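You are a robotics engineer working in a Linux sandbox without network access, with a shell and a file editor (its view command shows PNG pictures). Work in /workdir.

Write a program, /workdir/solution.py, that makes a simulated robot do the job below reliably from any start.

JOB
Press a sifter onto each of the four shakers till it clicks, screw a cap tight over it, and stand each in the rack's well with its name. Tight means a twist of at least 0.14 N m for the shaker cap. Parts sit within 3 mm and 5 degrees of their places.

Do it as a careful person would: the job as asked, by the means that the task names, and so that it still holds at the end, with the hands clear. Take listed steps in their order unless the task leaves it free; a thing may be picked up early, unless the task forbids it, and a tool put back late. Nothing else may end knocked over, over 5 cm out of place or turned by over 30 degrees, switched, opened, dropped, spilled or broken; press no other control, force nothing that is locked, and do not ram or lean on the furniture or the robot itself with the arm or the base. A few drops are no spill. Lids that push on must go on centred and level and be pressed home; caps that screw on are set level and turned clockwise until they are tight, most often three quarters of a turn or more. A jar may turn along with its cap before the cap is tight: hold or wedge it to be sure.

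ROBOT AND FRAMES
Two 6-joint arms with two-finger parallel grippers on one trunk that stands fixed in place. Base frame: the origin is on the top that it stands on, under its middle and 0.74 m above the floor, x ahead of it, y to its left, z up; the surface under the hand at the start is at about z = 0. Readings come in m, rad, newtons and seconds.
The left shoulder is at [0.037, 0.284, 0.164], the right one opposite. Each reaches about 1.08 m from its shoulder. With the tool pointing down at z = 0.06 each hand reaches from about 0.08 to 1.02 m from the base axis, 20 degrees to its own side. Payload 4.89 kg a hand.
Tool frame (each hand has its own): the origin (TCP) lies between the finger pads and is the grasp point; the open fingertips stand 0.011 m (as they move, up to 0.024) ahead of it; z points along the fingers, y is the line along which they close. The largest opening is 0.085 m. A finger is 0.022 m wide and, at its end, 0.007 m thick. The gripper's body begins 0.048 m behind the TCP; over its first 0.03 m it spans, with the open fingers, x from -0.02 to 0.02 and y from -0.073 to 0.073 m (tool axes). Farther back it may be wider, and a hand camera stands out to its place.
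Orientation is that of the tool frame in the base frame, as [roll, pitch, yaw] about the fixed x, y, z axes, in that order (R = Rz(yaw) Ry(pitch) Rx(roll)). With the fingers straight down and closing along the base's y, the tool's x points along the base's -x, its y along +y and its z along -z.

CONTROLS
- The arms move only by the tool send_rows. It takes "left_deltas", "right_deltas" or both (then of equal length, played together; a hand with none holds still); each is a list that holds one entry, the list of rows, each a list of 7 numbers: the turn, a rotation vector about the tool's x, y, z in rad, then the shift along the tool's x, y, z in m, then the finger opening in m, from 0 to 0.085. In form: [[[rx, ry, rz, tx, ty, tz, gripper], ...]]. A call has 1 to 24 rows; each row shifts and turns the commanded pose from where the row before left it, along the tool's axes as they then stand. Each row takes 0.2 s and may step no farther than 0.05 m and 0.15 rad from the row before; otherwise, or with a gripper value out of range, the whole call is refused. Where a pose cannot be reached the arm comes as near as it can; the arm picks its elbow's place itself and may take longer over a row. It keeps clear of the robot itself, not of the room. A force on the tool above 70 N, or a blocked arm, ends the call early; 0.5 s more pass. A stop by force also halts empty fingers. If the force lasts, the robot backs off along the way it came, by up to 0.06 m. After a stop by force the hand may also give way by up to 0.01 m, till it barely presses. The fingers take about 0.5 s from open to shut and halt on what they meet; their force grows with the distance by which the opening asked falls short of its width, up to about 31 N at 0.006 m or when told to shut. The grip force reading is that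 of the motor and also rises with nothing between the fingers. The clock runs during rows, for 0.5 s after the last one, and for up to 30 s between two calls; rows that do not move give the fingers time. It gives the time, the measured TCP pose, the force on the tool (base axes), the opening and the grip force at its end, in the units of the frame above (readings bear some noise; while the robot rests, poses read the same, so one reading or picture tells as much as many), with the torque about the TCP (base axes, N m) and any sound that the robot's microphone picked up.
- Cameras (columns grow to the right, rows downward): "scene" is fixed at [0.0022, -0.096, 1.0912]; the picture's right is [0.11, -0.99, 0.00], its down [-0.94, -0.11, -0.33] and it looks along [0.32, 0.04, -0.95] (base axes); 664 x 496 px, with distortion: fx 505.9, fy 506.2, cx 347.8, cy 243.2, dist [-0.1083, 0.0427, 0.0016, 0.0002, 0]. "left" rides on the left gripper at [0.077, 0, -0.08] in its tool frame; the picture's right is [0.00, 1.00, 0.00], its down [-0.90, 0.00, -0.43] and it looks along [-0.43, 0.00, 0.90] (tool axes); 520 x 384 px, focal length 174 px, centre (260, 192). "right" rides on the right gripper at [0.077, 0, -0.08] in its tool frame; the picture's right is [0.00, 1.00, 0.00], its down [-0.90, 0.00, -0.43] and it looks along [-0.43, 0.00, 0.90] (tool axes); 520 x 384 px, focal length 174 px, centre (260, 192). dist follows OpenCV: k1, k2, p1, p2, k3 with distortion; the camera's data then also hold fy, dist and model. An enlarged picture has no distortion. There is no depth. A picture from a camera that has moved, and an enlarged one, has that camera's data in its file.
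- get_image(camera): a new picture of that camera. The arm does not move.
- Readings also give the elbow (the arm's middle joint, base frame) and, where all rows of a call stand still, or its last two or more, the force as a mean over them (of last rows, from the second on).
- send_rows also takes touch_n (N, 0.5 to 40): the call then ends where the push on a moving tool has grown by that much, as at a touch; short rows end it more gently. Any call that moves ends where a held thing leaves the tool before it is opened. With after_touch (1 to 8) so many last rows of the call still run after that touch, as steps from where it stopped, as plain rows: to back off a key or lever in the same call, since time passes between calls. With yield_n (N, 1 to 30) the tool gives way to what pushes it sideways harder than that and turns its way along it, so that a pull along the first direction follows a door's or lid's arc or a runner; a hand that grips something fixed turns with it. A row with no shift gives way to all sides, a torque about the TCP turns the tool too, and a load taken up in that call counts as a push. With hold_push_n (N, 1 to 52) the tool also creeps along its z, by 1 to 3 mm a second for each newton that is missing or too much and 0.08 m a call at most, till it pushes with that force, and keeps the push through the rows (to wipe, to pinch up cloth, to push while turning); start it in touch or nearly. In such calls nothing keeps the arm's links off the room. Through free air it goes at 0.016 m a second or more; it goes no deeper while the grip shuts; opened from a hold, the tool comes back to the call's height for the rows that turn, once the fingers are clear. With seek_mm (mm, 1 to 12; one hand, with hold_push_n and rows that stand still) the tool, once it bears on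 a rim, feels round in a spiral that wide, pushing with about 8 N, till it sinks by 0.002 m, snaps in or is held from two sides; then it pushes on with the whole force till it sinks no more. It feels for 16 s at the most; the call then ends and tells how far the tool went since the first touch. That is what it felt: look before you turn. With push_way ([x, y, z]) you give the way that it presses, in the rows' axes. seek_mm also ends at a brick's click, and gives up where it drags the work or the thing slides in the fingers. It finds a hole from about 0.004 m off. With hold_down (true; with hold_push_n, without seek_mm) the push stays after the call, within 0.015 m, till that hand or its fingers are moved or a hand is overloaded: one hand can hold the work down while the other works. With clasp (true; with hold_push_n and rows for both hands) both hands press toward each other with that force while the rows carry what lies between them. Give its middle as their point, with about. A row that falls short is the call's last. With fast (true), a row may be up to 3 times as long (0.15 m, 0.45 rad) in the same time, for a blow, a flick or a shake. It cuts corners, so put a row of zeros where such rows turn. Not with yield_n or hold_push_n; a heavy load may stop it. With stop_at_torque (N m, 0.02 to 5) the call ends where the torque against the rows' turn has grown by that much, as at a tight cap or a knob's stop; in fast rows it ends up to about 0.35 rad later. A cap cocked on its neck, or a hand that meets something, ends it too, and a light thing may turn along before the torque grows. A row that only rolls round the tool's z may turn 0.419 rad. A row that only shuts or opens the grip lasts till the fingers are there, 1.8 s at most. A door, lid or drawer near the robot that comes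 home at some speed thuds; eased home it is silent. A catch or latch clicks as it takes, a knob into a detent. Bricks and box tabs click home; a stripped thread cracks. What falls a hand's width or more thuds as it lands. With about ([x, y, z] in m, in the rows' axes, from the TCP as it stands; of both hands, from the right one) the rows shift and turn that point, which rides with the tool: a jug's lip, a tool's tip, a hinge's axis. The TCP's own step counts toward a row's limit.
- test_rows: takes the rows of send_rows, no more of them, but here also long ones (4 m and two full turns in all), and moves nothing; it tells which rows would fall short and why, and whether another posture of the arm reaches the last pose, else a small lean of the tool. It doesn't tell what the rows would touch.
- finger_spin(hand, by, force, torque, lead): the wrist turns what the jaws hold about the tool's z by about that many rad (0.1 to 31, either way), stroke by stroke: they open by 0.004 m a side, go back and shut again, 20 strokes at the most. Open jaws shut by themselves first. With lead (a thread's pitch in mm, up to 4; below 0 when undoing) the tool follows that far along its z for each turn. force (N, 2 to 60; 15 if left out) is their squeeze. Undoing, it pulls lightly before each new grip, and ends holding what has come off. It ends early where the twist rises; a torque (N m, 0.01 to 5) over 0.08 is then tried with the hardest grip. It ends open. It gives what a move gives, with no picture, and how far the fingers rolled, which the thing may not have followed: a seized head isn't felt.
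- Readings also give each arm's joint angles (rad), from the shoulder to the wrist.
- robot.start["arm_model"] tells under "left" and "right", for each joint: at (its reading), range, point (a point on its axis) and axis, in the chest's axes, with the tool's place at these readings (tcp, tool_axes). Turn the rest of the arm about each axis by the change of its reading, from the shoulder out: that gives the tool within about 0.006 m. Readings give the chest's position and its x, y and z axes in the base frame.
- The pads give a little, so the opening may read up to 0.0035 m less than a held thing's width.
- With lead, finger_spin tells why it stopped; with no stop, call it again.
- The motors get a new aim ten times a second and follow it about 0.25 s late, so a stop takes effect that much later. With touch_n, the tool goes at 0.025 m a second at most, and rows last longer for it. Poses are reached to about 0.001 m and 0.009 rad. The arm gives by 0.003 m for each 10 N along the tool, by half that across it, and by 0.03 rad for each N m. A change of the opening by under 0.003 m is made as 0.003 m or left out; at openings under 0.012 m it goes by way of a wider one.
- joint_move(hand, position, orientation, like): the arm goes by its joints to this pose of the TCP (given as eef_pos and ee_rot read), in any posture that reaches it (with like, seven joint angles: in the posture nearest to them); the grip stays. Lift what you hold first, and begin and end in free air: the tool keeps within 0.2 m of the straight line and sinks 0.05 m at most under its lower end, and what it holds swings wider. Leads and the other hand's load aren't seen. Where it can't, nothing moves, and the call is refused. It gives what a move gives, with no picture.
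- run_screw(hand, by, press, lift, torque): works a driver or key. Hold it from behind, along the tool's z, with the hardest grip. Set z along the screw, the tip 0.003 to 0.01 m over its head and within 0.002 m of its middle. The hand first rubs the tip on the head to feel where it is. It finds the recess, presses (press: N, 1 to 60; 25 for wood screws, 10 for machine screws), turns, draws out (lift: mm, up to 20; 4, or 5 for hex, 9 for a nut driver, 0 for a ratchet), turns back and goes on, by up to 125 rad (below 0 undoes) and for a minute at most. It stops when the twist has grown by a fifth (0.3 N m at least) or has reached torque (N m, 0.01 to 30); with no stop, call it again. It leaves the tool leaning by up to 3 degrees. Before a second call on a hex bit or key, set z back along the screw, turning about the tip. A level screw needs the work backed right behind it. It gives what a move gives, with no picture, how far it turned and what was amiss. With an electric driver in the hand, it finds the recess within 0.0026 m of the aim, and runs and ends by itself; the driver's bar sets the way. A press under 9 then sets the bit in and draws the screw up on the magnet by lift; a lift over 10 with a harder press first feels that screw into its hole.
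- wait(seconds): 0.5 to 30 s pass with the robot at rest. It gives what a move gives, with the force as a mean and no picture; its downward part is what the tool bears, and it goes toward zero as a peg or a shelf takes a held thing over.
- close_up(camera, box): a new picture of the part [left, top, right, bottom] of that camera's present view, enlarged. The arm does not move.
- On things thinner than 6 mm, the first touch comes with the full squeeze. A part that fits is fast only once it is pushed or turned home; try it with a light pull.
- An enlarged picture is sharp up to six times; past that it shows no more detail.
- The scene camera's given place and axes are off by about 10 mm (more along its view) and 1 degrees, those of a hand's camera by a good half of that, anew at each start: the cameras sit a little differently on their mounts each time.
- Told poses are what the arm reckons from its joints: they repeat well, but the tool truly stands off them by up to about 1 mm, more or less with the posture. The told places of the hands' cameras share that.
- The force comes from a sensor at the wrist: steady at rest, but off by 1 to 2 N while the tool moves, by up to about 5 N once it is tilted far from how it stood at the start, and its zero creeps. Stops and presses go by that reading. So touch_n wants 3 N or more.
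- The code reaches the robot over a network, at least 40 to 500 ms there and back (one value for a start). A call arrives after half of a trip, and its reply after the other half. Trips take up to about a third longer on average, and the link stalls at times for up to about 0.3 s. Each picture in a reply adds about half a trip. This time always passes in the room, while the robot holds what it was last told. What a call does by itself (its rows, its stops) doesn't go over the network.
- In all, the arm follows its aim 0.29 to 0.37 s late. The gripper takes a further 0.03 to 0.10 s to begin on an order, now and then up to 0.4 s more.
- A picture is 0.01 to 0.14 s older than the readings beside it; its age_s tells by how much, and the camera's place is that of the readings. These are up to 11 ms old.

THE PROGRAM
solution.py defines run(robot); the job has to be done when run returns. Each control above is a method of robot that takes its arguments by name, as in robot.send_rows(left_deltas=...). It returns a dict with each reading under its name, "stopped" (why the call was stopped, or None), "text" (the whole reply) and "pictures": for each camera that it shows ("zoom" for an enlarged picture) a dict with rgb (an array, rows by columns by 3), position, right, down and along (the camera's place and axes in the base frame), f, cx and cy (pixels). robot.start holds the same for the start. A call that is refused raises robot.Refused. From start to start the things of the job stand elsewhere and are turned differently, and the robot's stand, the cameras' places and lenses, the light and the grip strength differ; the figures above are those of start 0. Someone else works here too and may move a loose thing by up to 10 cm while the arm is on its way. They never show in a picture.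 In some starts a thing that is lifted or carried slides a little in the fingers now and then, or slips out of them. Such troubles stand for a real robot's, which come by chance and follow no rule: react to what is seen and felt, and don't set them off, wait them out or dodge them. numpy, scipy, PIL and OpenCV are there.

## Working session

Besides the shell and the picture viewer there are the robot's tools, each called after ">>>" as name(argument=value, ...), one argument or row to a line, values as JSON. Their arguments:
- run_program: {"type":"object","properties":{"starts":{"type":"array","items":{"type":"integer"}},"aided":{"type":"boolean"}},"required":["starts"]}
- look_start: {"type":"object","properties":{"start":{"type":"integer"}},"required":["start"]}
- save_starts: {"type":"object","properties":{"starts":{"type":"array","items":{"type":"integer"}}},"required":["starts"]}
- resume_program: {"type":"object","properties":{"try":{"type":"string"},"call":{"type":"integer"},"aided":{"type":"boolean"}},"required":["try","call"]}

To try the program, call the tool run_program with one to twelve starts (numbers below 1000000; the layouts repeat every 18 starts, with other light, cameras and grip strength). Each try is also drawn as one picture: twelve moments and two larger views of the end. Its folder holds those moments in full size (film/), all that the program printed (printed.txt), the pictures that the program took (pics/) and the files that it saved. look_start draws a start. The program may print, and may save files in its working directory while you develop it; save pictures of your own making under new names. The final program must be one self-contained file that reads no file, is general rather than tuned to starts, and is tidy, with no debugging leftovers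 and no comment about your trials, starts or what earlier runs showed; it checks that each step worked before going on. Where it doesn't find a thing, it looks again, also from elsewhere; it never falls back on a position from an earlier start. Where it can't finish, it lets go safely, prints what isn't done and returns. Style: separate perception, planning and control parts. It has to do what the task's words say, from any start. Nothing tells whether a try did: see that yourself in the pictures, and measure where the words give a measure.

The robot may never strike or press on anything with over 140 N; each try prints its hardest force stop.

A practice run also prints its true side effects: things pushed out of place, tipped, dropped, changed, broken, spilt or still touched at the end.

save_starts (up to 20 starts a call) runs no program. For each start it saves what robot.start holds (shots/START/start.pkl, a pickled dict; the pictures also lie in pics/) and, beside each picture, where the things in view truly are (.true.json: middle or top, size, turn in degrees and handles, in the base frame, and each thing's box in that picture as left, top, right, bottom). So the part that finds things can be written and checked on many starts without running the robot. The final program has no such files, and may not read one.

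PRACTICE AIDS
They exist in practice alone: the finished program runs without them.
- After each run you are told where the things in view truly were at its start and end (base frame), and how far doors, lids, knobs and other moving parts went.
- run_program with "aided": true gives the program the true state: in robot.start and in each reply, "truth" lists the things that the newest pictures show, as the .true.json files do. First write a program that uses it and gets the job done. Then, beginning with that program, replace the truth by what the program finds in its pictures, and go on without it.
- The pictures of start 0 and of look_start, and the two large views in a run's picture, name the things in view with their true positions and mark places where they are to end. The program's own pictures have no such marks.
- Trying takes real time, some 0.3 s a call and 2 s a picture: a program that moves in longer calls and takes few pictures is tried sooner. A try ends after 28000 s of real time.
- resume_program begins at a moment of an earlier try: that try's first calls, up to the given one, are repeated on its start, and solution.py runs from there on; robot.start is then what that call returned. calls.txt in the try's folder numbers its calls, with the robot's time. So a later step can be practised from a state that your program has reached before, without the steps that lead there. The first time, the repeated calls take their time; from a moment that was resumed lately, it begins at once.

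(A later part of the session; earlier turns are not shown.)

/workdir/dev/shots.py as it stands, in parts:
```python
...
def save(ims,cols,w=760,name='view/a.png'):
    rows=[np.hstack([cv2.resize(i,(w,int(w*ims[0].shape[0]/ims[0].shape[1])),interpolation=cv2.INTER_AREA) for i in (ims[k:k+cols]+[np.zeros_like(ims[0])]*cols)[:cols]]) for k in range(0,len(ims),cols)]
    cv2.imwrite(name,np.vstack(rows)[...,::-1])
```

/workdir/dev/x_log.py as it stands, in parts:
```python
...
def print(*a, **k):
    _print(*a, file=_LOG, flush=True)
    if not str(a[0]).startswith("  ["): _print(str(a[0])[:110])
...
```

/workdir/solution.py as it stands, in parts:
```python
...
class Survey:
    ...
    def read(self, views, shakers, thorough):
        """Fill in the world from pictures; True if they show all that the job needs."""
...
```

>>> run_program(
  starts=[118,119,120,121,122,123,124,125,126,127,128,129],
)

```text
start 118: the program ran to its end; ended at 1371 s after 656 calls; force stops 0; side effects: none; picture: runs/036_start118/film.png
truly, at the start (base frame, m): shaker rack middle [0.35, 0.09, 0.014], turned -90.0 degrees; salt shaker middle [0.496, -0.159, 0.05], turned 116.0 degrees; pepper shaker middle [0.159, 0.488, 0.04], turned 136.0 degrees; garlic shaker middle [0.375, -0.397, 0.022], turned -169.0 degrees; cayenne shaker middle [0.439, 0.471, 0.05], turned 92.0 degrees; sifter middle [0.242, -0.277, 0.015], turned -71.0 degrees; shaker cap middle [0.231, -0.013, 0.012], turned 40.0 degrees; sifter middle [0.412, 0.34, 0.015], turned -61.0 degrees; shaker cap middle [0.218, 0.146, 0.012], turned 171.0 degrees; sifter middle [0.064, -0.089, 0.005], turned 80.0 degrees; shaker cap middle [0.26, 0.061, 0.012], turned 2.0 degrees; sifter middle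 [0.262, 0.367, 0.015], turned 160.0 degrees; shaker cap middle [0.201, 0.278, 0.022], turned 81.0 degrees; leaflet middle [0.605, 0.09, 0.133], turned -90.0 degrees; green board middle [0.333, 0.376, 0.005], turned -94.0 degrees; green board middle [0.369, -0.205, 0.005], turned -78.0 degrees
truly, at the end (base frame, m): shaker rack middle [0.35, 0.09, 0.014], turned -90.0 degrees; salt shaker middle [0.36, 0.185, 0.048], turned 92.0 degrees; pepper shaker middle [0.359, 0.122, 0.048], turned 121.0 degrees; garlic shaker middle [0.36, 0.058, 0.048], turned 40.0 degrees; cayenne shaker middle [0.359, -0.006, 0.048], turned -48.0 degrees; shaker cap middle [0.36, 0.185, 0.082], turned 152.0 degrees; sifter middle [0.359, -0.006, 0.085], turned 180.0 degrees; shaker cap middle [0.359, 0.122, 0.082], turned -113.0 degrees; shaker cap middle [0.359, -0.006, 0.082], turned 103.0 degrees; shaker cap middle [0.36, 0.058, 0.082], turned -106.0 degrees; green board middle [0.333, 0.376, 0.005], turned -94.0 degrees; green board middle [0.369, -0.205, 0.005], turned -78.0 degrees; leaflet middle [0.605, 0.09, 0.133], turned -90.0 degrees
Looking again: the left hand missed the cap.
The cayenne shaker's cap is tight: it took 0.20 N m or more.
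The salt shaker's cap is tight: it took 0.20 N m or more.
Looking again: the garlic shaker slipped out of the left hand.
The garlic shaker's cap is tight: it took 0.20 N m or more.
The pepper shaker's cap is tight: it took 0.20 N m or more.
Done: all four shakers have their sifters, are capped tight and stand in their wells.

start 119: the program ran to its end; ended at 1055 s after 562 calls; force stops 0; side effects: none; picture: runs/036_start119/film.png
truly, at the start (base frame, m): shaker rack middle [0.35, 0.04, 0.014], turned -90.0 degrees; salt shaker middle [0.474, -0.29, 0.05], turned 161.0 degrees; pepper shaker middle [0.426, 0.254, 0.05], turned 23.0 degrees; garlic shaker middle [0.37, -0.158, 0.05], turned -121.0 degrees; cayenne shaker middle [0.227, 0.264, 0.05], turned -6.0 degrees; sifter middle [0.165, -0.064, 0.005], turned 22.0 degrees; shaker cap middle [0.289, -0.421, 0.022], turned -147.0 degrees; sifter middle [0.519, 0.404, 0.013], turned -173.0 degrees; shaker cap middle [0.263, 0.001, 0.012], turned -75.0 degrees; sifter middle [0.258, -0.222, 0.015], turned -42.0 degrees; shaker cap middle [0.467, 0.09, 0.012], turned 178.0 degrees; sifter middle [0.155, 0.321, 0.005], turned 177.0 degrees; shaker cap middle [0.259, 0.457, 0.022], turned -130.0 degrees; leaflet middle [0.605, 0.04, 0.133], turned -90.0 degrees; green board middle [0.327, -0.281, 0.005], turned -72.0 degrees; green board middle [0.347, 0.341, 0.005], turned -101.0 degrees
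truly, at the end (base frame, m): shaker rack middle [0.35, 0.04, 0.014], turned -90.0 degrees; salt shaker middle [0.359, 0.136, 0.048], turned 166.0 degrees; pepper shaker middle [0.36, 0.071, 0.048], turned -109.0 degrees; garlic shaker middle [0.359, 0.008, 0.048], turned -170.0 degrees; cayenne shaker middle [0.361, -0.056, 0.048], turned -154.0 degrees; shaker cap middle [0.36, 0.071, 0.082], turned 22.0 degrees; sifter middle [0.359, 0.008, 0.085], turned 76.0 degrees; shaker cap middle [0.361, -0.056, 0.082], turned 41.0 degrees; shaker cap middle [0.359, 0.008, 0.082], turned -69.0 degrees; shaker cap middle [0.359, 0.136, 0.082], turned -41.0 degrees; green board middle [0.347, 0.342, 0.005], turned -101.0 degrees; green board middle [0.327, -0.281, 0.005], turned -72.0 degrees
The cayenne shaker's cap is tight: it took 0.20 N m or more.
Looking again: the garlic shaker is not where it was.
The garlic shaker's cap is tight: it took 0.20 N m or more.
The pepper shaker's cap is tight: it took 0.20 N m or more.
The salt shaker's cap is tight: it took 0.20 N m or more.
Done: all four shakers have their sifters, are capped tight and stand in their wells.

start 120: the program ran to its end; ended at 1182 s after 610 calls; force stops 0; side effects: none; picture: runs/036_start120/film.png
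truly, at the start (base frame, m): shaker rack middle [0.345, -0.011, 0.014], turned -89.0 degrees; salt shaker middle [0.385, -0.486, 0.04], turned -87.0 degrees; pepper shaker middle [0.243, 0.089, 0.04], turned -83.0 degrees; garlic shaker middle [0.474, -0.246, 0.05], turned 19.0 degrees; cayenne shaker middle [0.482, 0.383, 0.05], turned 48.0 degrees; sifter middle [0.279, -0.486, 0.012], turned 79.0 degrees; shaker cap middle [0.551, -0.357, 0.022], turned -135.0 degrees; sifter middle [0.3, 0.199, 0.015], turned 14.0 degrees; sifter middle [0.187, -0.088, 0.005], turned 11.0 degrees; shaker cap middle [0.236, -0.258, 0.022], turned -12.0 degrees; sifter middle [0.147, 0.102, 0.005], turned -171.0 degrees; shaker cap middle [0.549, 0.246, 0.012], turned -75.0 degrees; leaflet middle [0.62, -0.012, 0.133], turned -90.0 degrees; green board middle [0.384, -0.328, 0.005], turned -70.0 degrees; green board middle [0.373, 0.293, 0.005], turned -103.0 degrees
truly, at the end (base frame, m): shaker rack middle [0.345, -0.011, 0.014], turned -89.0 degrees; salt shaker middle [0.353, 0.085, 0.048], turned -62.0 degrees; pepper shaker middle [0.354, 0.021, 0.048], turned -121.0 degrees; garlic shaker middle [0.355, -0.043, 0.048], turned -12.0 degrees; cayenne shaker middle [0.356, -0.107, 0.048], turned -86.0 degrees; shaker cap middle [0.356, -0.107, 0.082], turned 11.0 degrees; shaker cap middle [0.355, -0.043, 0.082], turned 149.0 degrees; shaker cap middle [0.353, 0.085, 0.082], turned 70.0 degrees; shaker cap middle [0.354, 0.021, 0.082], turned 55.0 degrees; green board middle [0.384, -0.328, 0.005], turned -70.0 degrees; green board middle [0.373, 0.293, 0.005], turned -103.0 degrees
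Looking again: the right hand missed the sifter.
The cayenne shaker's cap is tight: it took 0.20 N m or more.
The garlic shaker's cap is tight: it took 0.20 N m or more.
The salt shaker's cap is tight: it took 0.20 N m or more.
The pepper shaker's cap is tight: it took 0.20 N m or more.
Done: all four shakers have their sifters, are capped tight and stand in their wells.

start 121: the program ran to its end; ended at 1069 s after 582 calls; force stops 0; side effects: none; picture: runs/036_start121/film.png
truly, at the start (base frame, m): shaker rack middle [0.259, 0.074, 0.014], turned -79.0 degrees; pepper shaker middle [0.389, 0.164, 0.04], turned 153.0 degrees; garlic shaker middle [0.271, -0.148, 0.05], turned 15.0 degrees; cayenne shaker middle [0.502, 0.422, 0.04], turned 140.0 degrees; sifter middle [0.006, 0.108, 0.005], turned -177.0 degrees; shaker cap middle [0.374, -0.195, 0.022], turned 166.0 degrees; shaker cap middle [0.403, 0.302, 0.022], turned -159.0 degrees; sifter middle [0.366, -0.333, 0.015], turned -58.0 degrees; shaker cap middle [0.403, 0.032, 0.012], turned -37.0 degrees; shaker cap middle [0.218, 0.378, 0.022], turned -16.0 degrees; leaflet middle [0.564, 0.118, 0.133], turned -92.0 degrees; green board middle [0.32, 0.414, 0.005], turned -99.0 degrees; green board middle [0.292, -0.245, 0.005], turned -94.0 degrees
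truly, at the end (base frame, m): shaker rack middle [0.259, 0.074, 0.014], turned -79.0 degrees; salt shaker middle [0.252, 0.169, 0.048], turned -10.0 degrees; pepper shaker middle [0.263, 0.107, 0.048], turned 74.0 degrees; garlic shaker middle [0.275, 0.043, 0.048], turned -74.0 degrees; cayenne shaker middle [0.286, -0.019, 0.048], turned -26.0 degrees; shaker cap middle [0.275, 0.043, 0.082], turned -96.0 degrees; shaker cap middle [0.286, -0.019, 0.082], turned -136.0 degrees; shaker cap middle [0.263, 0.107, 0.082], turned -21.0 degrees; shaker cap middle [0.252, 0.169, 0.082], turned 150.0 degrees; green board middle [0.32, 0.414, 0.005], turned -99.0 degrees; leaflet middle [0.564, 0.118, 0.133], turned -92.0 degrees; green board middle [0.292, -0.245, 0.005], turned -94.0 degrees
Looking again: the right hand missed the cap.
The garlic shaker's cap is tight: it took 0.20 N m or more.
The cayenne shaker's cap is tight: it took 0.20 N m or more.
The pepper shaker's cap is tight: it took 0.20 N m or more.
The salt shaker's cap is tight: it took 0.20 N m or more.
Done: all four shakers have their sifters, are capped tight and stand in their wells.

start 122: the program ran to its end; ended at 1160 s after 572 calls; force stops 0; side effects: none; picture: runs/036_start122/film.png
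truly, at the start (base frame, m): shaker rack middle [0.327, 0.024, 0.014], turned -87.0 degrees; salt shaker middle [0.526, -0.356, 0.05], turned -32.0 degrees; pepper shaker middle [0.47, 0.56, 0.022], turned 3.0 degrees; garlic shaker middle [0.369, -0.47, 0.022], turned 8.0 degrees; cayenne shaker middle [0.202, 0.32, 0.05], turned -6.0 degrees; sifter middle [0.446, -0.152, 0.015], turned 154.0 degrees; shaker cap middle [0.185, -0.199, 0.018], turned 46.0 degrees; shaker cap middle [0.252, 0.399, 0.022], turned -47.0 degrees; sifter middle [0.145, 0.171, 0.005], turned 76.0 degrees; shaker cap middle [0.206, -0.356, 0.017], turned 38.0 degrees; sifter middle [0.276, 0.206, 0.005], turned 18.0 degrees; leaflet middle [0.615, 0.042, 0.133], turned -91.0 degrees; green board middle [0.364, -0.28, 0.005], turned -82.0 degrees; green board middle [0.34, 0.373, 0.005], turned -91.0 degrees
truly, at the end (base frame, m): shaker rack middle [0.327, 0.024, 0.014], turned -87.0 degrees; salt shaker middle [0.332, 0.12, 0.048], turned -32.0 degrees; pepper shaker middle [0.335, 0.057, 0.048], turned 31.0 degrees; garlic shaker middle [0.338, -0.007, 0.048], turned 105.0 degrees; cayenne shaker middle [0.341, -0.071, 0.048], turned -150.0 degrees; sifter middle [0.338, -0.007, 0.085], turned 150.0 degrees; shaker cap middle [0.332, 0.12, 0.082], turned 135.0 degrees; shaker cap middle [0.341, -0.071, 0.082], turned 25.0 degrees; shaker cap middle [0.335, 0.057, 0.082], turned 117.0 degrees; shaker cap middle [0.338, -0.007, 0.082], turned -86.0 degrees; green board middle [0.338, 0.376, 0.005], turned -90.0 degrees; green board middle [0.364, -0.28, 0.005], turned -82.0 degrees
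The cayenne shaker's cap is tight: it took 0.20 N m or more.
The salt shaker's cap is tight: it took 0.20 N m or more.
The garlic shaker's cap is tight: it took 0.20 N m or more.
The pepper shaker's cap is tight: it took 0.20 N m or more.
Done: all four shakers have their sifters, are capped tight and stand in their wells.

start 123: the program ran to its end; ended at 1054 s after 516 calls; force stops 0; side effects: none; picture: runs/036_start123/film.png
truly, at the start (base frame, m): shaker rack middle [0.337, 0.046, 0.014], turned -93.0 degrees; salt shaker middle [0.198, -0.344, 0.05], turned 134.0 degrees; pepper shaker middle [0.445, 0.1, 0.04], turned 165.0 degrees; garlic shaker middle [0.278, -0.311, 0.05], turned 110.0 degrees; cayenne shaker middle [0.326, 0.524, 0.05], turned -76.0 degrees; sifter middle [0.136, -0.049, 0.005], turned 45.0 degrees; shaker cap middle [0.32, -0.164, 0.022], turned -20.0 degrees; sifter middle [0.429, 0.494, 0.013], turned -83.0 degrees; shaker cap middle [0.233, 0.332, 0.022], turned 105.0 degrees; sifter middle [0.451, -0.115, 0.015], turned -170.0 degrees; shaker cap middle [0.477, -0.308, 0.022], turned 15.0 degrees; sifter middle [0.431, 0.254, 0.015], turned 55.0 degrees; shaker cap middle [0.359, 0.434, 0.022], turned -5.0 degrees; leaflet middle [0.617, 0.036, 0.133], turned -90.0 degrees; green board middle [0.367, 0.378, 0.005], turned -112.0 degrees
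truly, at the end (base frame, m): shaker rack middle [0.337, 0.046, 0.014], turned -93.0 degrees; salt shaker middle [0.351, 0.141, 0.048], turned 160.0 degrees; pepper shaker middle [0.348, 0.078, 0.048], turned 96.0 degrees; garlic shaker middle [0.345, 0.013, 0.048], turned 81.0 degrees; cayenne shaker middle [0.342, -0.051, 0.048], turned 114.0 degrees; shaker cap middle [0.345, 0.013, 0.082], turned -144.0 degrees; sifter middle [0.348, 0.078, 0.085], turned 47.0 degrees; shaker cap middle [0.348, 0.078, 0.082], turned -134.0 degrees; sifter middle [0.342, -0.051, 0.085], turned 153.0 degrees; shaker cap middle [0.342, -0.051, 0.082], turned 174.0 degrees; sifter middle [0.351, 0.141, 0.085], turned -25.0 degrees; shaker cap middle [0.351, 0.141, 0.082], turned 35.0 degrees; green board middle [0.367, 0.378, 0.005], turned -112.0 degrees; green board middle [0.337, -0.245, 0.005], turned -84.0 degrees
The salt shaker's cap is tight: it took 0.20 N m or more.
The garlic shaker's cap is tight: it took 0.20 N m or more.
The cayenne shaker's cap is tight: it took 0.20 N m or more.
The pepper shaker's cap is tight: it took 0.20 N m or more.
Done: all four shakers have their sifters, are capped tight and stand in their wells.

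start 124: the program ran to its end; ended at 1222 s after 614 calls; force stops 0; side effects: none; picture: runs/036_start124/film.png
truly, at the start (base frame, m): shaker rack middle [0.341, -0.109, 0.014], turned -93.0 degrees; salt shaker middle [0.464, -0.508, 0.05], turned 131.0 degrees; pepper shaker middle [0.43, 0.118, 0.05], turned 55.0 degrees; garlic shaker middle [0.278, -0.515, 0.05], turned -33.0 degrees; cayenne shaker middle [0.296, 0.146, 0.05], turned -104.0 degrees; sifter middle [0.456, -0.374, 0.015], turned 119.0 degrees; shaker cap middle [0.374, -0.569, 0.02], turned 66.0 degrees; sifter middle [0.151, 0.268, 0.005], turned -178.0 degrees; shaker cap middle [0.46, -0.028, 0.012], turned -57.0 degrees; sifter middle [0.442, -0.21, 0.005], turned 21.0 degrees; shaker cap middle [0.266, -0.584, 0.022], turned -92.0 degrees; sifter middle [0.401, 0.378, 0.005], turned 95.0 degrees; shaker cap middle [0.206, -0.06, 0.012], turned -146.0 degrees; leaflet middle [0.607, -0.089, 0.133], turned -89.0 degrees; green board middle [0.337, -0.442, 0.005], turned -67.0 degrees
truly, at the end (base frame, m): shaker rack middle [0.341, -0.109, 0.014], turned -93.0 degrees; salt shaker middle [0.356, -0.015, 0.048], turned 143.0 degrees; pepper shaker middle [0.353, -0.079, 0.048], turned 23.0 degrees; garlic shaker middle [0.349, -0.143, 0.048], turned -16.0 degrees; cayenne shaker middle [0.345, -0.206, 0.048], turned 139.0 degrees; sifter middle [0.345, -0.206, 0.085], turned 61.0 degrees; shaker cap middle [0.345, -0.206, 0.082], turned 173.0 degrees; shaker cap middle [0.356, -0.015, 0.082], turned 67.0 degrees; sifter middle [0.349, -0.143, 0.085], turned -17.0 degrees; shaker cap middle [0.353, -0.079, 0.082], turned 146.0 degrees; sifter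 middle [0.353, -0.079, 0.085], turned 31.0 degrees; shaker cap middle [0.349, -0.143, 0.082], turned -75.0 degrees; green board middle [0.337, -0.442, 0.005], turned -67.0 degrees; green board middle [0.358, 0.216, 0.005], turned -101.0 degrees; leaflet middle [0.609, -0.089, 0.133], turned -89.0 degrees
The garlic shaker's cap is tight: it took 0.20 N m or more.
The cayenne shaker's cap is tight: it took 0.20 N m or more.
Looking again: the salt shaker slipped out of the right hand.
Looking again: the pepper shaker slipped out of the right hand.
The pepper shaker's cap is tight: it took 0.20 N m or more.
The salt shaker's cap is tight: it took 0.20 N m or more.
Done: all four shakers have their sifters, are capped tight and stand in their wells.

start 125: the program ran to its end; ended at 1142 s after 608 calls; force stops 0; side effects: none; picture: runs/036_start125/film.png
truly, at the start (base frame, m): shaker rack middle [0.356, -0.091, 0.014], turned -89.0 degrees; salt shaker middle [0.441, -0.328, 0.05], turned 99.0 degrees; pepper shaker middle [0.46, 0.316, 0.05], turned 128.0 degrees; garlic shaker middle [0.182, -0.264, 0.04], turned -27.0 degrees; cayenne shaker middle [0.288, 0.204, 0.05], turned -177.0 degrees; sifter middle [0.532, -0.434, 0.012], turned 82.0 degrees; shaker cap middle [0.458, -0.447, 0.022], turned 66.0 degrees; sifter middle [0.13, 0.305, 0.005], turned 42.0 degrees; shaker cap middle [0.252, -0.026, 0.012], turned -23.0 degrees; sifter middle [0.448, -0.244, 0.013], turned -19.0 degrees; shaker cap middle [0.219, -0.106, 0.012], turned -26.0 degrees; sifter middle [0.261, 0.438, 0.013], turned 96.0 degrees; shaker cap middle [0.281, 0.363, 0.022], turned 33.0 degrees; leaflet middle [0.609, -0.035, 0.133], turned -90.0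 degrees; green board middle [0.361, -0.4, 0.005], turned -76.0 degrees; green board middle [0.329, 0.266, 0.005], turned -114.0 degrees
truly, at the end (base frame, m): shaker rack middle [0.356, -0.091, 0.014], turned -89.0 degrees; salt shaker middle [0.366, 0.004, 0.048], turned 87.0 degrees; pepper shaker middle [0.366, -0.06, 0.048], turned 3.0 degrees; garlic shaker middle [0.366, -0.123, 0.048], turned -50.0 degrees; cayenne shaker middle [0.367, -0.188, 0.048], turned 81.0 degrees; sifter middle [0.367, -0.188, 0.085], turned 54.0 degrees; shaker cap middle [0.366, -0.06, 0.082], turned -121.0 degrees; shaker cap middle [0.366, 0.004, 0.082], turned -19.0 degrees; sifter middle [0.366, 0.004, 0.085], turned -49.0 degrees; shaker cap middle [0.367, -0.188, 0.082], turned 45.0 degrees; shaker cap middle [0.366, -0.123, 0.082], turned -32.0 degrees; green board middle [0.361, -0.4, 0.005], turned -76.0 degrees; green board middle [0.33, 0.266, 0.005], turned -115.0 degrees
The cayenne shaker's cap is tight: it took 0.20 N m or more.
The salt shaker's cap is tight: it took 0.20 N m or more.
Looking again: the pepper shaker is not where it was.
The pepper shaker's cap is tight: it took 0.20 N m or more.
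The garlic shaker's cap is tight: it took 0.20 N m or more.
Done: all four shakers have their sifters, are capped tight and stand in their wells.

start 126: the program ran to its end; ended at 1097 s after 600 calls; force stops 0; side effects: none; picture: runs/036_start126/film.png
truly, at the start (base frame, m): shaker rack middle [0.314, 0.03, 0.014], turned -88.0 degrees; salt shaker middle [0.452, -0.231, 0.05], turned 118.0 degrees; pepper shaker middle [0.125, 0.095, 0.04], turned -64.0 degrees; garlic shaker middle [0.255, -0.169, 0.05], turned 84.0 degrees; cayenne shaker middle [0.315, 0.48, 0.04], turned 171.0 degrees; sifter middle [0.433, -0.356, 0.015], turned 116.0 degrees; shaker cap middle [0.27, -0.405, 0.022], turned 106.0 degrees; sifter middle [0.198, -0.054, 0.005], turned 135.0 degrees; shaker cap middle [0.198, 0.282, 0.022], turned 30.0 degrees; sifter middle [0.214, 0.077, 0.005], turned -118.0 degrees; shaker cap middle [0.135, -0.21, 0.016], turned -64.0 degrees; sifter middle [0.441, 0.388, 0.015], turned 45.0 degrees; shaker cap middle [0.227, 0.375, 0.022], turned -51.0 degrees; leaflet middle [0.555, 0.04, 0.133], turned -90.0 degrees; green board middle [0.322, -0.274, 0.005], turned -80.0 degrees; green board middle [0.302, 0.333, 0.005], turned -96.0 degrees
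truly, at the end (base frame, m): shaker rack middle [0.314, 0.03, 0.014], turned -88.0 degrees; salt shaker middle [0.32, 0.126, 0.048], turned 131.0 degrees; pepper shaker middle [0.322, 0.062, 0.048], turned -106.0 degrees; garlic shaker middle [0.324, -0.002, 0.048], turned 64.0 degrees; cayenne shaker middle [0.326, -0.066, 0.048], turned 18.0 degrees; sifter middle [0.326, -0.066, 0.085], turned 83.0 degrees; shaker cap middle [0.326, -0.066, 0.082], turned -116.0 degrees; shaker cap middle [0.324, -0.002, 0.082], turned 149.0 degrees; shaker cap middle [0.322, 0.062, 0.082], turned 48.0 degrees; sifter middle [0.32, 0.126, 0.085], turned -58.0 degrees; shaker cap middle [0.32, 0.126, 0.082], turned -141.0 degrees; green board middle [0.302, 0.333, 0.005], turned -96.0 degrees; green board middle [0.322, -0.274, 0.005], turned -80.0 degrees; leaflet middle [0.555, 0.04, 0.133], turned -90.0 degrees
The cayenne shaker's cap is tight: it took 0.20 N m or more.
The pepper shaker's cap is tight: it took 0.20 N m or more.
The garlic shaker's cap is tight: it took 0.20 N m or more.
The salt shaker's cap is tight: it took 0.20 N m or more.
Done: all four shakers have their sifters, are capped tight and stand in their wells.

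start 127: the program ran to its end; ended at 1361 s after 616 calls; force stops 0; side effects: none; picture: runs/036_start127/film.png
truly, at the start (base frame, m): shaker rack middle [0.324, -0.051, 0.014], turned -86.0 degrees; salt shaker middle [0.195, -0.258, 0.05], turned -114.0 degrees; pepper shaker middle [0.189, 0.33, 0.022], turned -107.0 degrees; garlic shaker middle [0.201, -0.117, 0.04], turned -147.0 degrees; cayenne shaker middle [0.326, 0.475, 0.022], turned -19.0 degrees; sifter middle [0.199, -0.476, 0.015], turned -127.0 degrees; shaker cap middle [0.401, -0.279, 0.022], turned 12.0 degrees; sifter middle [0.327, 0.159, 0.015], turned 29.0 degrees; shaker cap middle [0.454, -0.012, 0.012], turned 142.0 degrees; sifter middle [0.594, -0.34, 0.005], turned 72.0 degrees; shaker cap middle [0.313, -0.254, 0.022], turned 146.0 degrees; sifter middle [0.189, 0.141, 0.005], turned 53.0 degrees; shaker cap middle [0.202, 0.232, 0.017], turned -32.0 degrees; leaflet middle [0.611, -0.056, 0.133], turned -90.0 degrees; green board middle [0.329, -0.356, 0.005], turned -82.0 degrees; green board middle [0.388, 0.27, 0.005], turned -108.0 degrees
truly, at the end (base frame, m): shaker rack middle [0.325, -0.051, 0.014], turned -86.0 degrees; salt shaker middle [0.329, 0.045, 0.048], turned -144.0 degrees; pepper shaker middle [0.332, -0.018, 0.048], turned -24.0 degrees; garlic shaker middle [0.337, -0.082, 0.048], turned 150.0 degrees; cayenne shaker middle [0.342, -0.146, 0.048], turned 162.0 degrees; shaker cap middle [0.329, 0.045, 0.082], turned 94.0 degrees; shaker cap middle [0.342, -0.146, 0.082], turned -176.0 degrees; shaker cap middle [0.337, -0.082, 0.082], turned -77.0 degrees; shaker cap middle [0.332, -0.018, 0.082], turned 78.0 degrees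; green board middle [0.329, -0.356, 0.005], turned -82.0 degrees; green board middle [0.388, 0.27, 0.005], turned -108.0 degrees; leaflet middle [0.611, -0.056, 0.133], turned -90.0 degrees
The garlic shaker's cap is tight: it took 0.20 N m or more.
The salt shaker's cap is tight: it took 0.20 N m or more.
The cayenne shaker's cap is tight: it took 0.20 N m or more.
The pepper shaker's cap is tight: it took 0.20 N m or more.
Done: all four shakers have their sifters, are capped tight and stand in their wells.

start 128: the program ran to its end; ended at 1091 s after 563 calls; force stops 0; side effects: none; picture: runs/036_start128/film.png
truly, at the start (base frame, m): shaker rack middle [0.345, -0.065, 0.014], turned -90.0 degrees; salt shaker middle [0.19, -0.296, 0.05], turned 12.0 degrees; pepper shaker middle [0.57, 0.267, 0.022], turned 85.0 degrees; garlic shaker middle [0.461, -0.125, 0.04], turned 148.0 degrees; cayenne shaker middle [0.415, 0.334, 0.05], turned -110.0 degrees; sifter middle [0.277, -0.346, 0.015], turned 44.0 degrees; shaker cap middle [0.458, -0.408, 0.022], turned 172.0 degrees; sifter middle [0.231, 0.006, 0.005], turned -106.0 degrees; shaker cap middle [0.234, 0.159, 0.022], turned -73.0 degrees; sifter middle [0.398, -0.3, 0.015], turned -82.0 degrees; shaker cap middle [0.229, -0.506, 0.018], turned -36.0 degrees; sifter middle [0.324, 0.328, 0.015], turned 121.0 degrees; leaflet middle [0.608, -0.058, 0.133], turned -91.0 degrees; green board middle [0.351, 0.265, 0.005], turned -98.0 degrees; green board middle [0.349, -0.36, 0.005], turned -81.0 degrees
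truly, at the end (base frame, m): shaker rack middle [0.345, -0.065, 0.014], turned -90.0 degrees; salt shaker middle [0.354, 0.03, 0.048], turned 1.0 degrees; pepper shaker middle [0.355, -0.033, 0.048], turned -151.0 degrees; garlic shaker middle [0.355, -0.098, 0.048], turned 85.0 degrees; cayenne shaker middle [0.354, -0.161, 0.048], turned 79.0 degrees; shaker cap middle [0.354, -0.161, 0.082], turned -70.0 degrees; shaker cap middle [0.354, 0.03, 0.082], turned 27.0 degrees; sifter middle [0.355, -0.098, 0.085], turned -122.0 degrees; shaker cap middle [0.355, -0.098, 0.082], turned 94.0 degrees; shaker cap middle [0.355, -0.033, 0.082], turned -73.0 degrees; green board middle [0.349, -0.36, 0.005], turned -81.0 degrees; green board middle [0.351, 0.265, 0.005], turned -98.0 degrees; leaflet middle [0.608, -0.058, 0.133], turned -91.0 degrees
The salt shaker's cap is tight: it took 0.20 N m or more.
The cayenne shaker's cap is tight: it took 0.20 N m or more.
The garlic shaker's cap is tight: it took 0.20 N m or more.
The pepper shaker's cap is tight: it took 0.20 N m or more.
Done: all four shakers have their sifters, are capped tight and stand in their wells.

start 129: the program ran to its end; ended at 1060 s after 573 calls; force stops 0; side effects: none; picture: runs/036_start129/film.png
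truly, at the start (base frame, m): shaker rack middle [0.35, 0.04, 0.014], turned -90.0 degrees; salt shaker middle [0.468, -0.314, 0.05], turned 46.0 degrees; pepper shaker middle [0.427, 0.324, 0.05], turned 101.0 degrees; garlic shaker middle [0.28, -0.427, 0.05], turned -64.0 degrees; cayenne shaker middle [0.181, 0.249, 0.04], turned 173.0 degrees; shaker cap middle [0.379, -0.179, 0.022], turned -118.0 degrees; sifter middle [0.462, 0.105, 0.005], turned -89.0 degrees; shaker cap middle [0.506, 0.415, 0.022], turned -41.0 degrees; sifter middle [0.447, -0.074, 0.005], turned -108.0 degrees; shaker cap middle [0.247, -0.286, 0.022], turned 56.0 degrees; sifter middle [0.256, 0.49, 0.015], turned -174.0 degrees; shaker cap middle [0.313, 0.515, 0.017], turned 82.0 degrees; leaflet middle [0.607, 0.071, 0.133], turned -87.0 degrees; green board middle [0.369, -0.278, 0.005], turned -70.0 degrees; green board middle [0.348, 0.353, 0.005], turned -109.0 degrees
truly, at the end (base frame, m): shaker rack middle [0.35, 0.039, 0.014], turned -90.0 degrees; salt shaker middle [0.359, 0.135, 0.048], turned 60.0 degrees; pepper shaker middle [0.36, 0.07, 0.048], turned -59.0 degrees; garlic shaker middle [0.359, 0.007, 0.048], turned -37.0 degrees; cayenne shaker middle [0.359, -0.057, 0.048], turned 66.0 degrees; shaker cap middle [0.36, 0.07, 0.082], turned -3.0 degrees; sifter middle [0.359, -0.057, 0.085], turned 161.0 degrees; shaker cap middle [0.359, -0.057, 0.082], turned -154.0 degrees; sifter middle [0.359, 0.135, 0.085], turned -126.0 degrees; shaker cap middle [0.359, 0.007, 0.082], turned -158.0 degrees; shaker cap middle [0.359, 0.135, 0.082], turned 123.0 degrees; green board middle [0.348, 0.353, 0.005], turned -109.0 degrees; green board middle [0.369,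 -0.278, 0.005], turned -70.0 degrees; leaflet middle [0.607, 0.071, 0.133], turned -87.0 degrees
Looking again: the pepper shaker is not where it was.
The pepper shaker's cap is tight: it took 0.20 N m or more.
The salt shaker's cap is tight: it took 0.20 N m or more.
The cayenne shaker's cap is tight: it took 0.20 N m or more.
The garlic shaker's cap is tight: it took 0.20 N m or more.
Done: all four shakers have their sifters, are capped tight and stand in their wells.
```

```bash
cd /workdir && md5sum solution.py dev/final_v1.py && wc -l solution.py && ls runs | tail -15 && ls runs/036_start124 && python3 -c "import ast;ast.parse(open('solution.py').read());print('ok')" && grep -nE "open\(|pickle|truth|imwrite|\.save\(" solution.py | head
```

```text
1d195d2f1683d0742d591bff69e5f5d1  solution.py
1d195d2f1683d0742d591bff69e5f5d1  dev/final_v1.py
2559 solution.py
033_start99
034_start102
035_start102
036_start118
036_start119
036_start120
036_start121
036_start122
036_start123
036_start124
036_start125
036_start126
036_start127
036_start128
036_start129
calls.txt
film
film.png
pics
printed.txt
solution.py
ok
1054:def in_the_open(part, world, others):
1077:            if score > 0.4 and in_the_open(part, world, found):
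1093:            if score > 0.4 and in_the_open(part, world, found):
```

View /workdir/runs/036_start124/film.png

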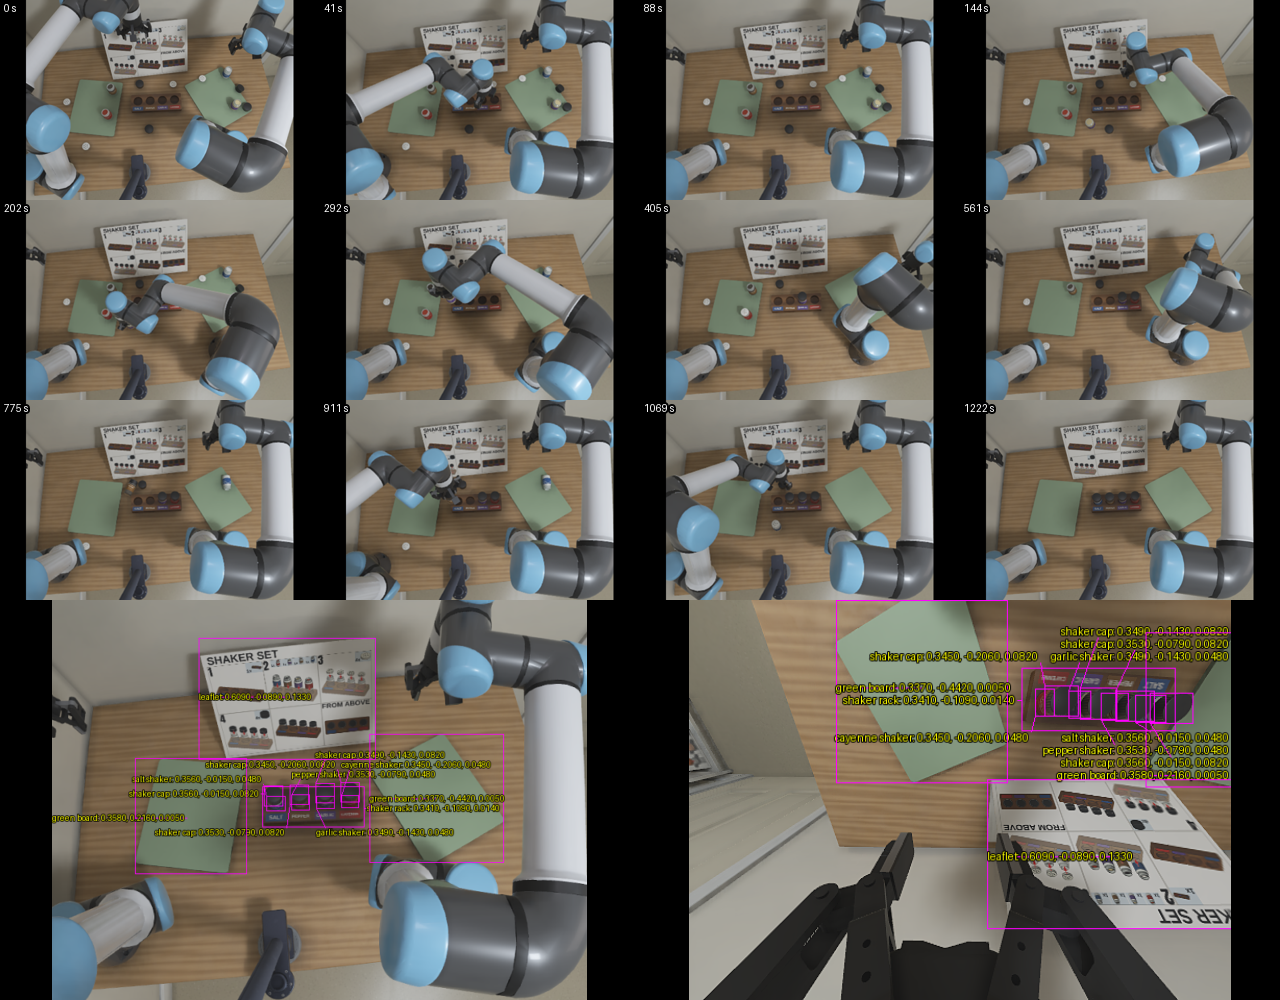

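```bash
cd /workdir && ls runs/036_start118/film | tail -5 && python3 - <<'E'
import glob
from PIL import Image, ImageDraw
ds=sorted(glob.glob('runs/036_start*'))
W,H=440,329
M=Image.new('RGB',(W*4,H*3))
for i,d in enumerate(ds):
    f=sorted(glob.glob(d+'/film/11*.png'))[0]
    im=Image.open(f).convert('RGB').resize((W,H),Image.LANCZOS)
    ImageDraw.Draw(im).text((4,4),d[-3:],fill=(255,255,0))
    M.paste(im,((i%4)*W,(i//4)*H))
M.save('view/final036.png')
E
for d in runs/036_start*; do echo "== $d $(md5sum < $d/solution.py | cut -c1-8)"; cat $d/printed.txt | cut -c1-200; done
```

```text
07_622s.png
08_815s.png
09_1016s.png
10_1189s.png
11_1371s.png
== runs/036_start118 1d195d2f
Looking again: the left hand missed the cap.
The cayenne shaker's cap is tight: it took 0.20 N m or more.
The salt shaker's cap is tight: it took 0.20 N m or more.
Looking again: the garlic shaker slipped out of the left hand.
The garlic shaker's cap is tight: it took 0.20 N m or more.
The pepper shaker's cap is tight: it took 0.20 N m or more.
Done: all four shakers have their sifters, are capped tight and stand in their wells.
== runs/036_start119 1d195d2f
The cayenne shaker's cap is tight: it took 0.20 N m or more.
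Looking again: the garlic shaker is not where it was.
The garlic shaker's cap is tight: it took 0.20 N m or more.
The pepper shaker's cap is tight: it took 0.20 N m or more.
The salt shaker's cap is tight: it took 0.20 N m or more.
Done: all four shakers have their sifters, are capped tight and stand in their wells.
== runs/036_start120 1d195d2f
Looking again: the right hand missed the sifter.
The cayenne shaker's cap is tight: it took 0.20 N m or more.
The garlic shaker's cap is tight: it took 0.20 N m or more.
The salt shaker's cap is tight: it took 0.20 N m or more.
The pepper shaker's cap is tight: it took 0.20 N m or more.
Done: all four shakers have their sifters, are capped tight and stand in their wells.
== runs/036_start121 1d195d2f
Looking again: the right hand missed the cap.
The garlic shaker's cap is tight: it took 0.20 N m or more.
The cayenne shaker's cap is tight: it took 0.20 N m or more.
The pepper shaker's cap is tight: it took 0.20 N m or more.
The salt shaker's cap is tight: it took 0.20 N m or more.
Done: all four shakers have their sifters, are capped tight and stand in their wells.
== runs/036_start122 1d195d2f
The cayenne shaker's cap is tight: it took 0.20 N m or more.
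The salt shaker's cap is tight: it took 0.20 N m or more.
The garlic shaker's cap is tight: it took 0.20 N m or more.
The pepper shaker's cap is tight: it took 0.20 N m or more.
Done: all four shakers have their sifters, are capped tight and stand in their wells.
== runs/036_start123 1d195d2f
The salt shaker's cap is tight: it took 0.20 N m or more.
The garlic shaker's cap is tight: it took 0.20 N m or more.
The cayenne shaker's cap is tight: it took 0.20 N m or more.
The pepper shaker's cap is tight: it took 0.20 N m or more.
Done: all four shakers have their sifters, are capped tight and stand in their wells.
== runs/036_start124 1d195d2f
The garlic shaker's cap is tight: it took 0.20 N m or more.
The cayenne shaker's cap is tight: it took 0.20 N m or more.
Looking again: the salt shaker slipped out of the right hand.
Looking again: the pepper shaker slipped out of the right hand.
The pepper shaker's cap is tight: it took 0.20 N m or more.
The salt shaker's cap is tight: it took 0.20 N m or more.
Done: all four shakers have their sifters, are capped tight and stand in their wells.
== runs/036_start125 1d195d2f
The cayenne shaker's cap is tight: it took 0.20 N m or more.
The salt shaker's cap is tight: it took 0.20 N m or more.
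Looking again: the pepper shaker is not where it was.
The pepper shaker's cap is tight: it took 0.20 N m or more.
The garlic shaker's cap is tight: it took 0.20 N m or more.
Done: all four shakers have their sifters, are capped tight and stand in their wells.
== runs/036_start126 1d195d2f
The cayenne shaker's cap is tight: it took 0.20 N m or more.
The pepper shaker's cap is tight: it took 0.20 N m or more.
The garlic shaker's cap is tight: it took 0.20 N m or more.
The salt shaker's cap is tight: it took 0.20 N m or more.
Done: all four shakers have their sifters, are capped tight and stand in their wells.
== runs/036_start127 1d195d2f
The garlic shaker's cap is tight: it took 0.20 N m or more.
The salt shaker's cap is tight: it took 0.20 N m or more.
The cayenne shaker's cap is tight: it took 0.20 N m or more.
The pepper shaker's cap is tight: it took 0.20 N m or more.
Done: all four shakers have their sifters, are capped tight and stand in their wells.
== runs/036_start128 1d195d2f
The salt shaker's cap is tight: it took 0.20 N m or more.
The cayenne shaker's cap is tight: it took 0.20 N m or more.
The garlic shaker's cap is tight: it took 0.20 N m or more.
The pepper shaker's cap is tight: it took 0.20 N m or more.
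Done: all four shakers have their sifters, are capped tight and stand in their wells.
== runs/036_start129 1d195d2f
Looking again: the pepper shaker is not where it was.
The pepper shaker's cap is tight: it took 0.20 N m or more.
The salt shaker's cap is tight: it took 0.20 N m or more.
The cayenne shaker's cap is tight: it took 0.20 N m or more.
The garlic shaker's cap is tight: it took 0.20 N m or more.
Done: all four shakers have their sifters, are capped tight and stand in their wells.
```

View /workdir/view/final036.png

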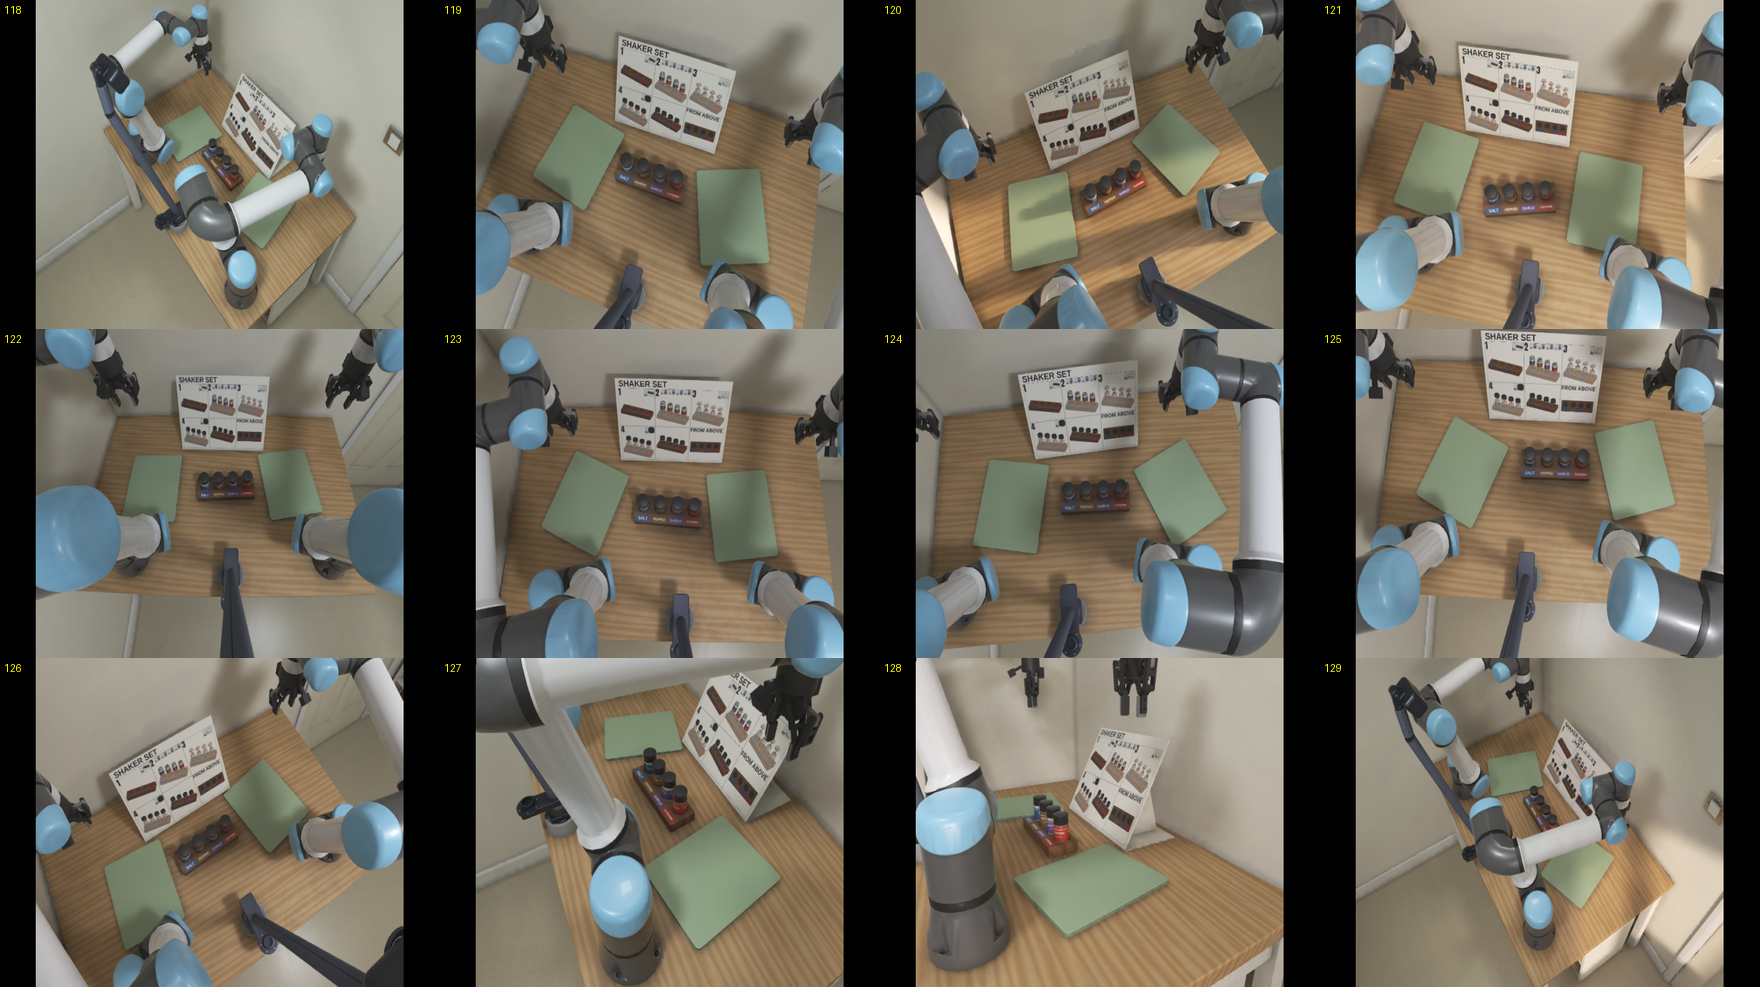

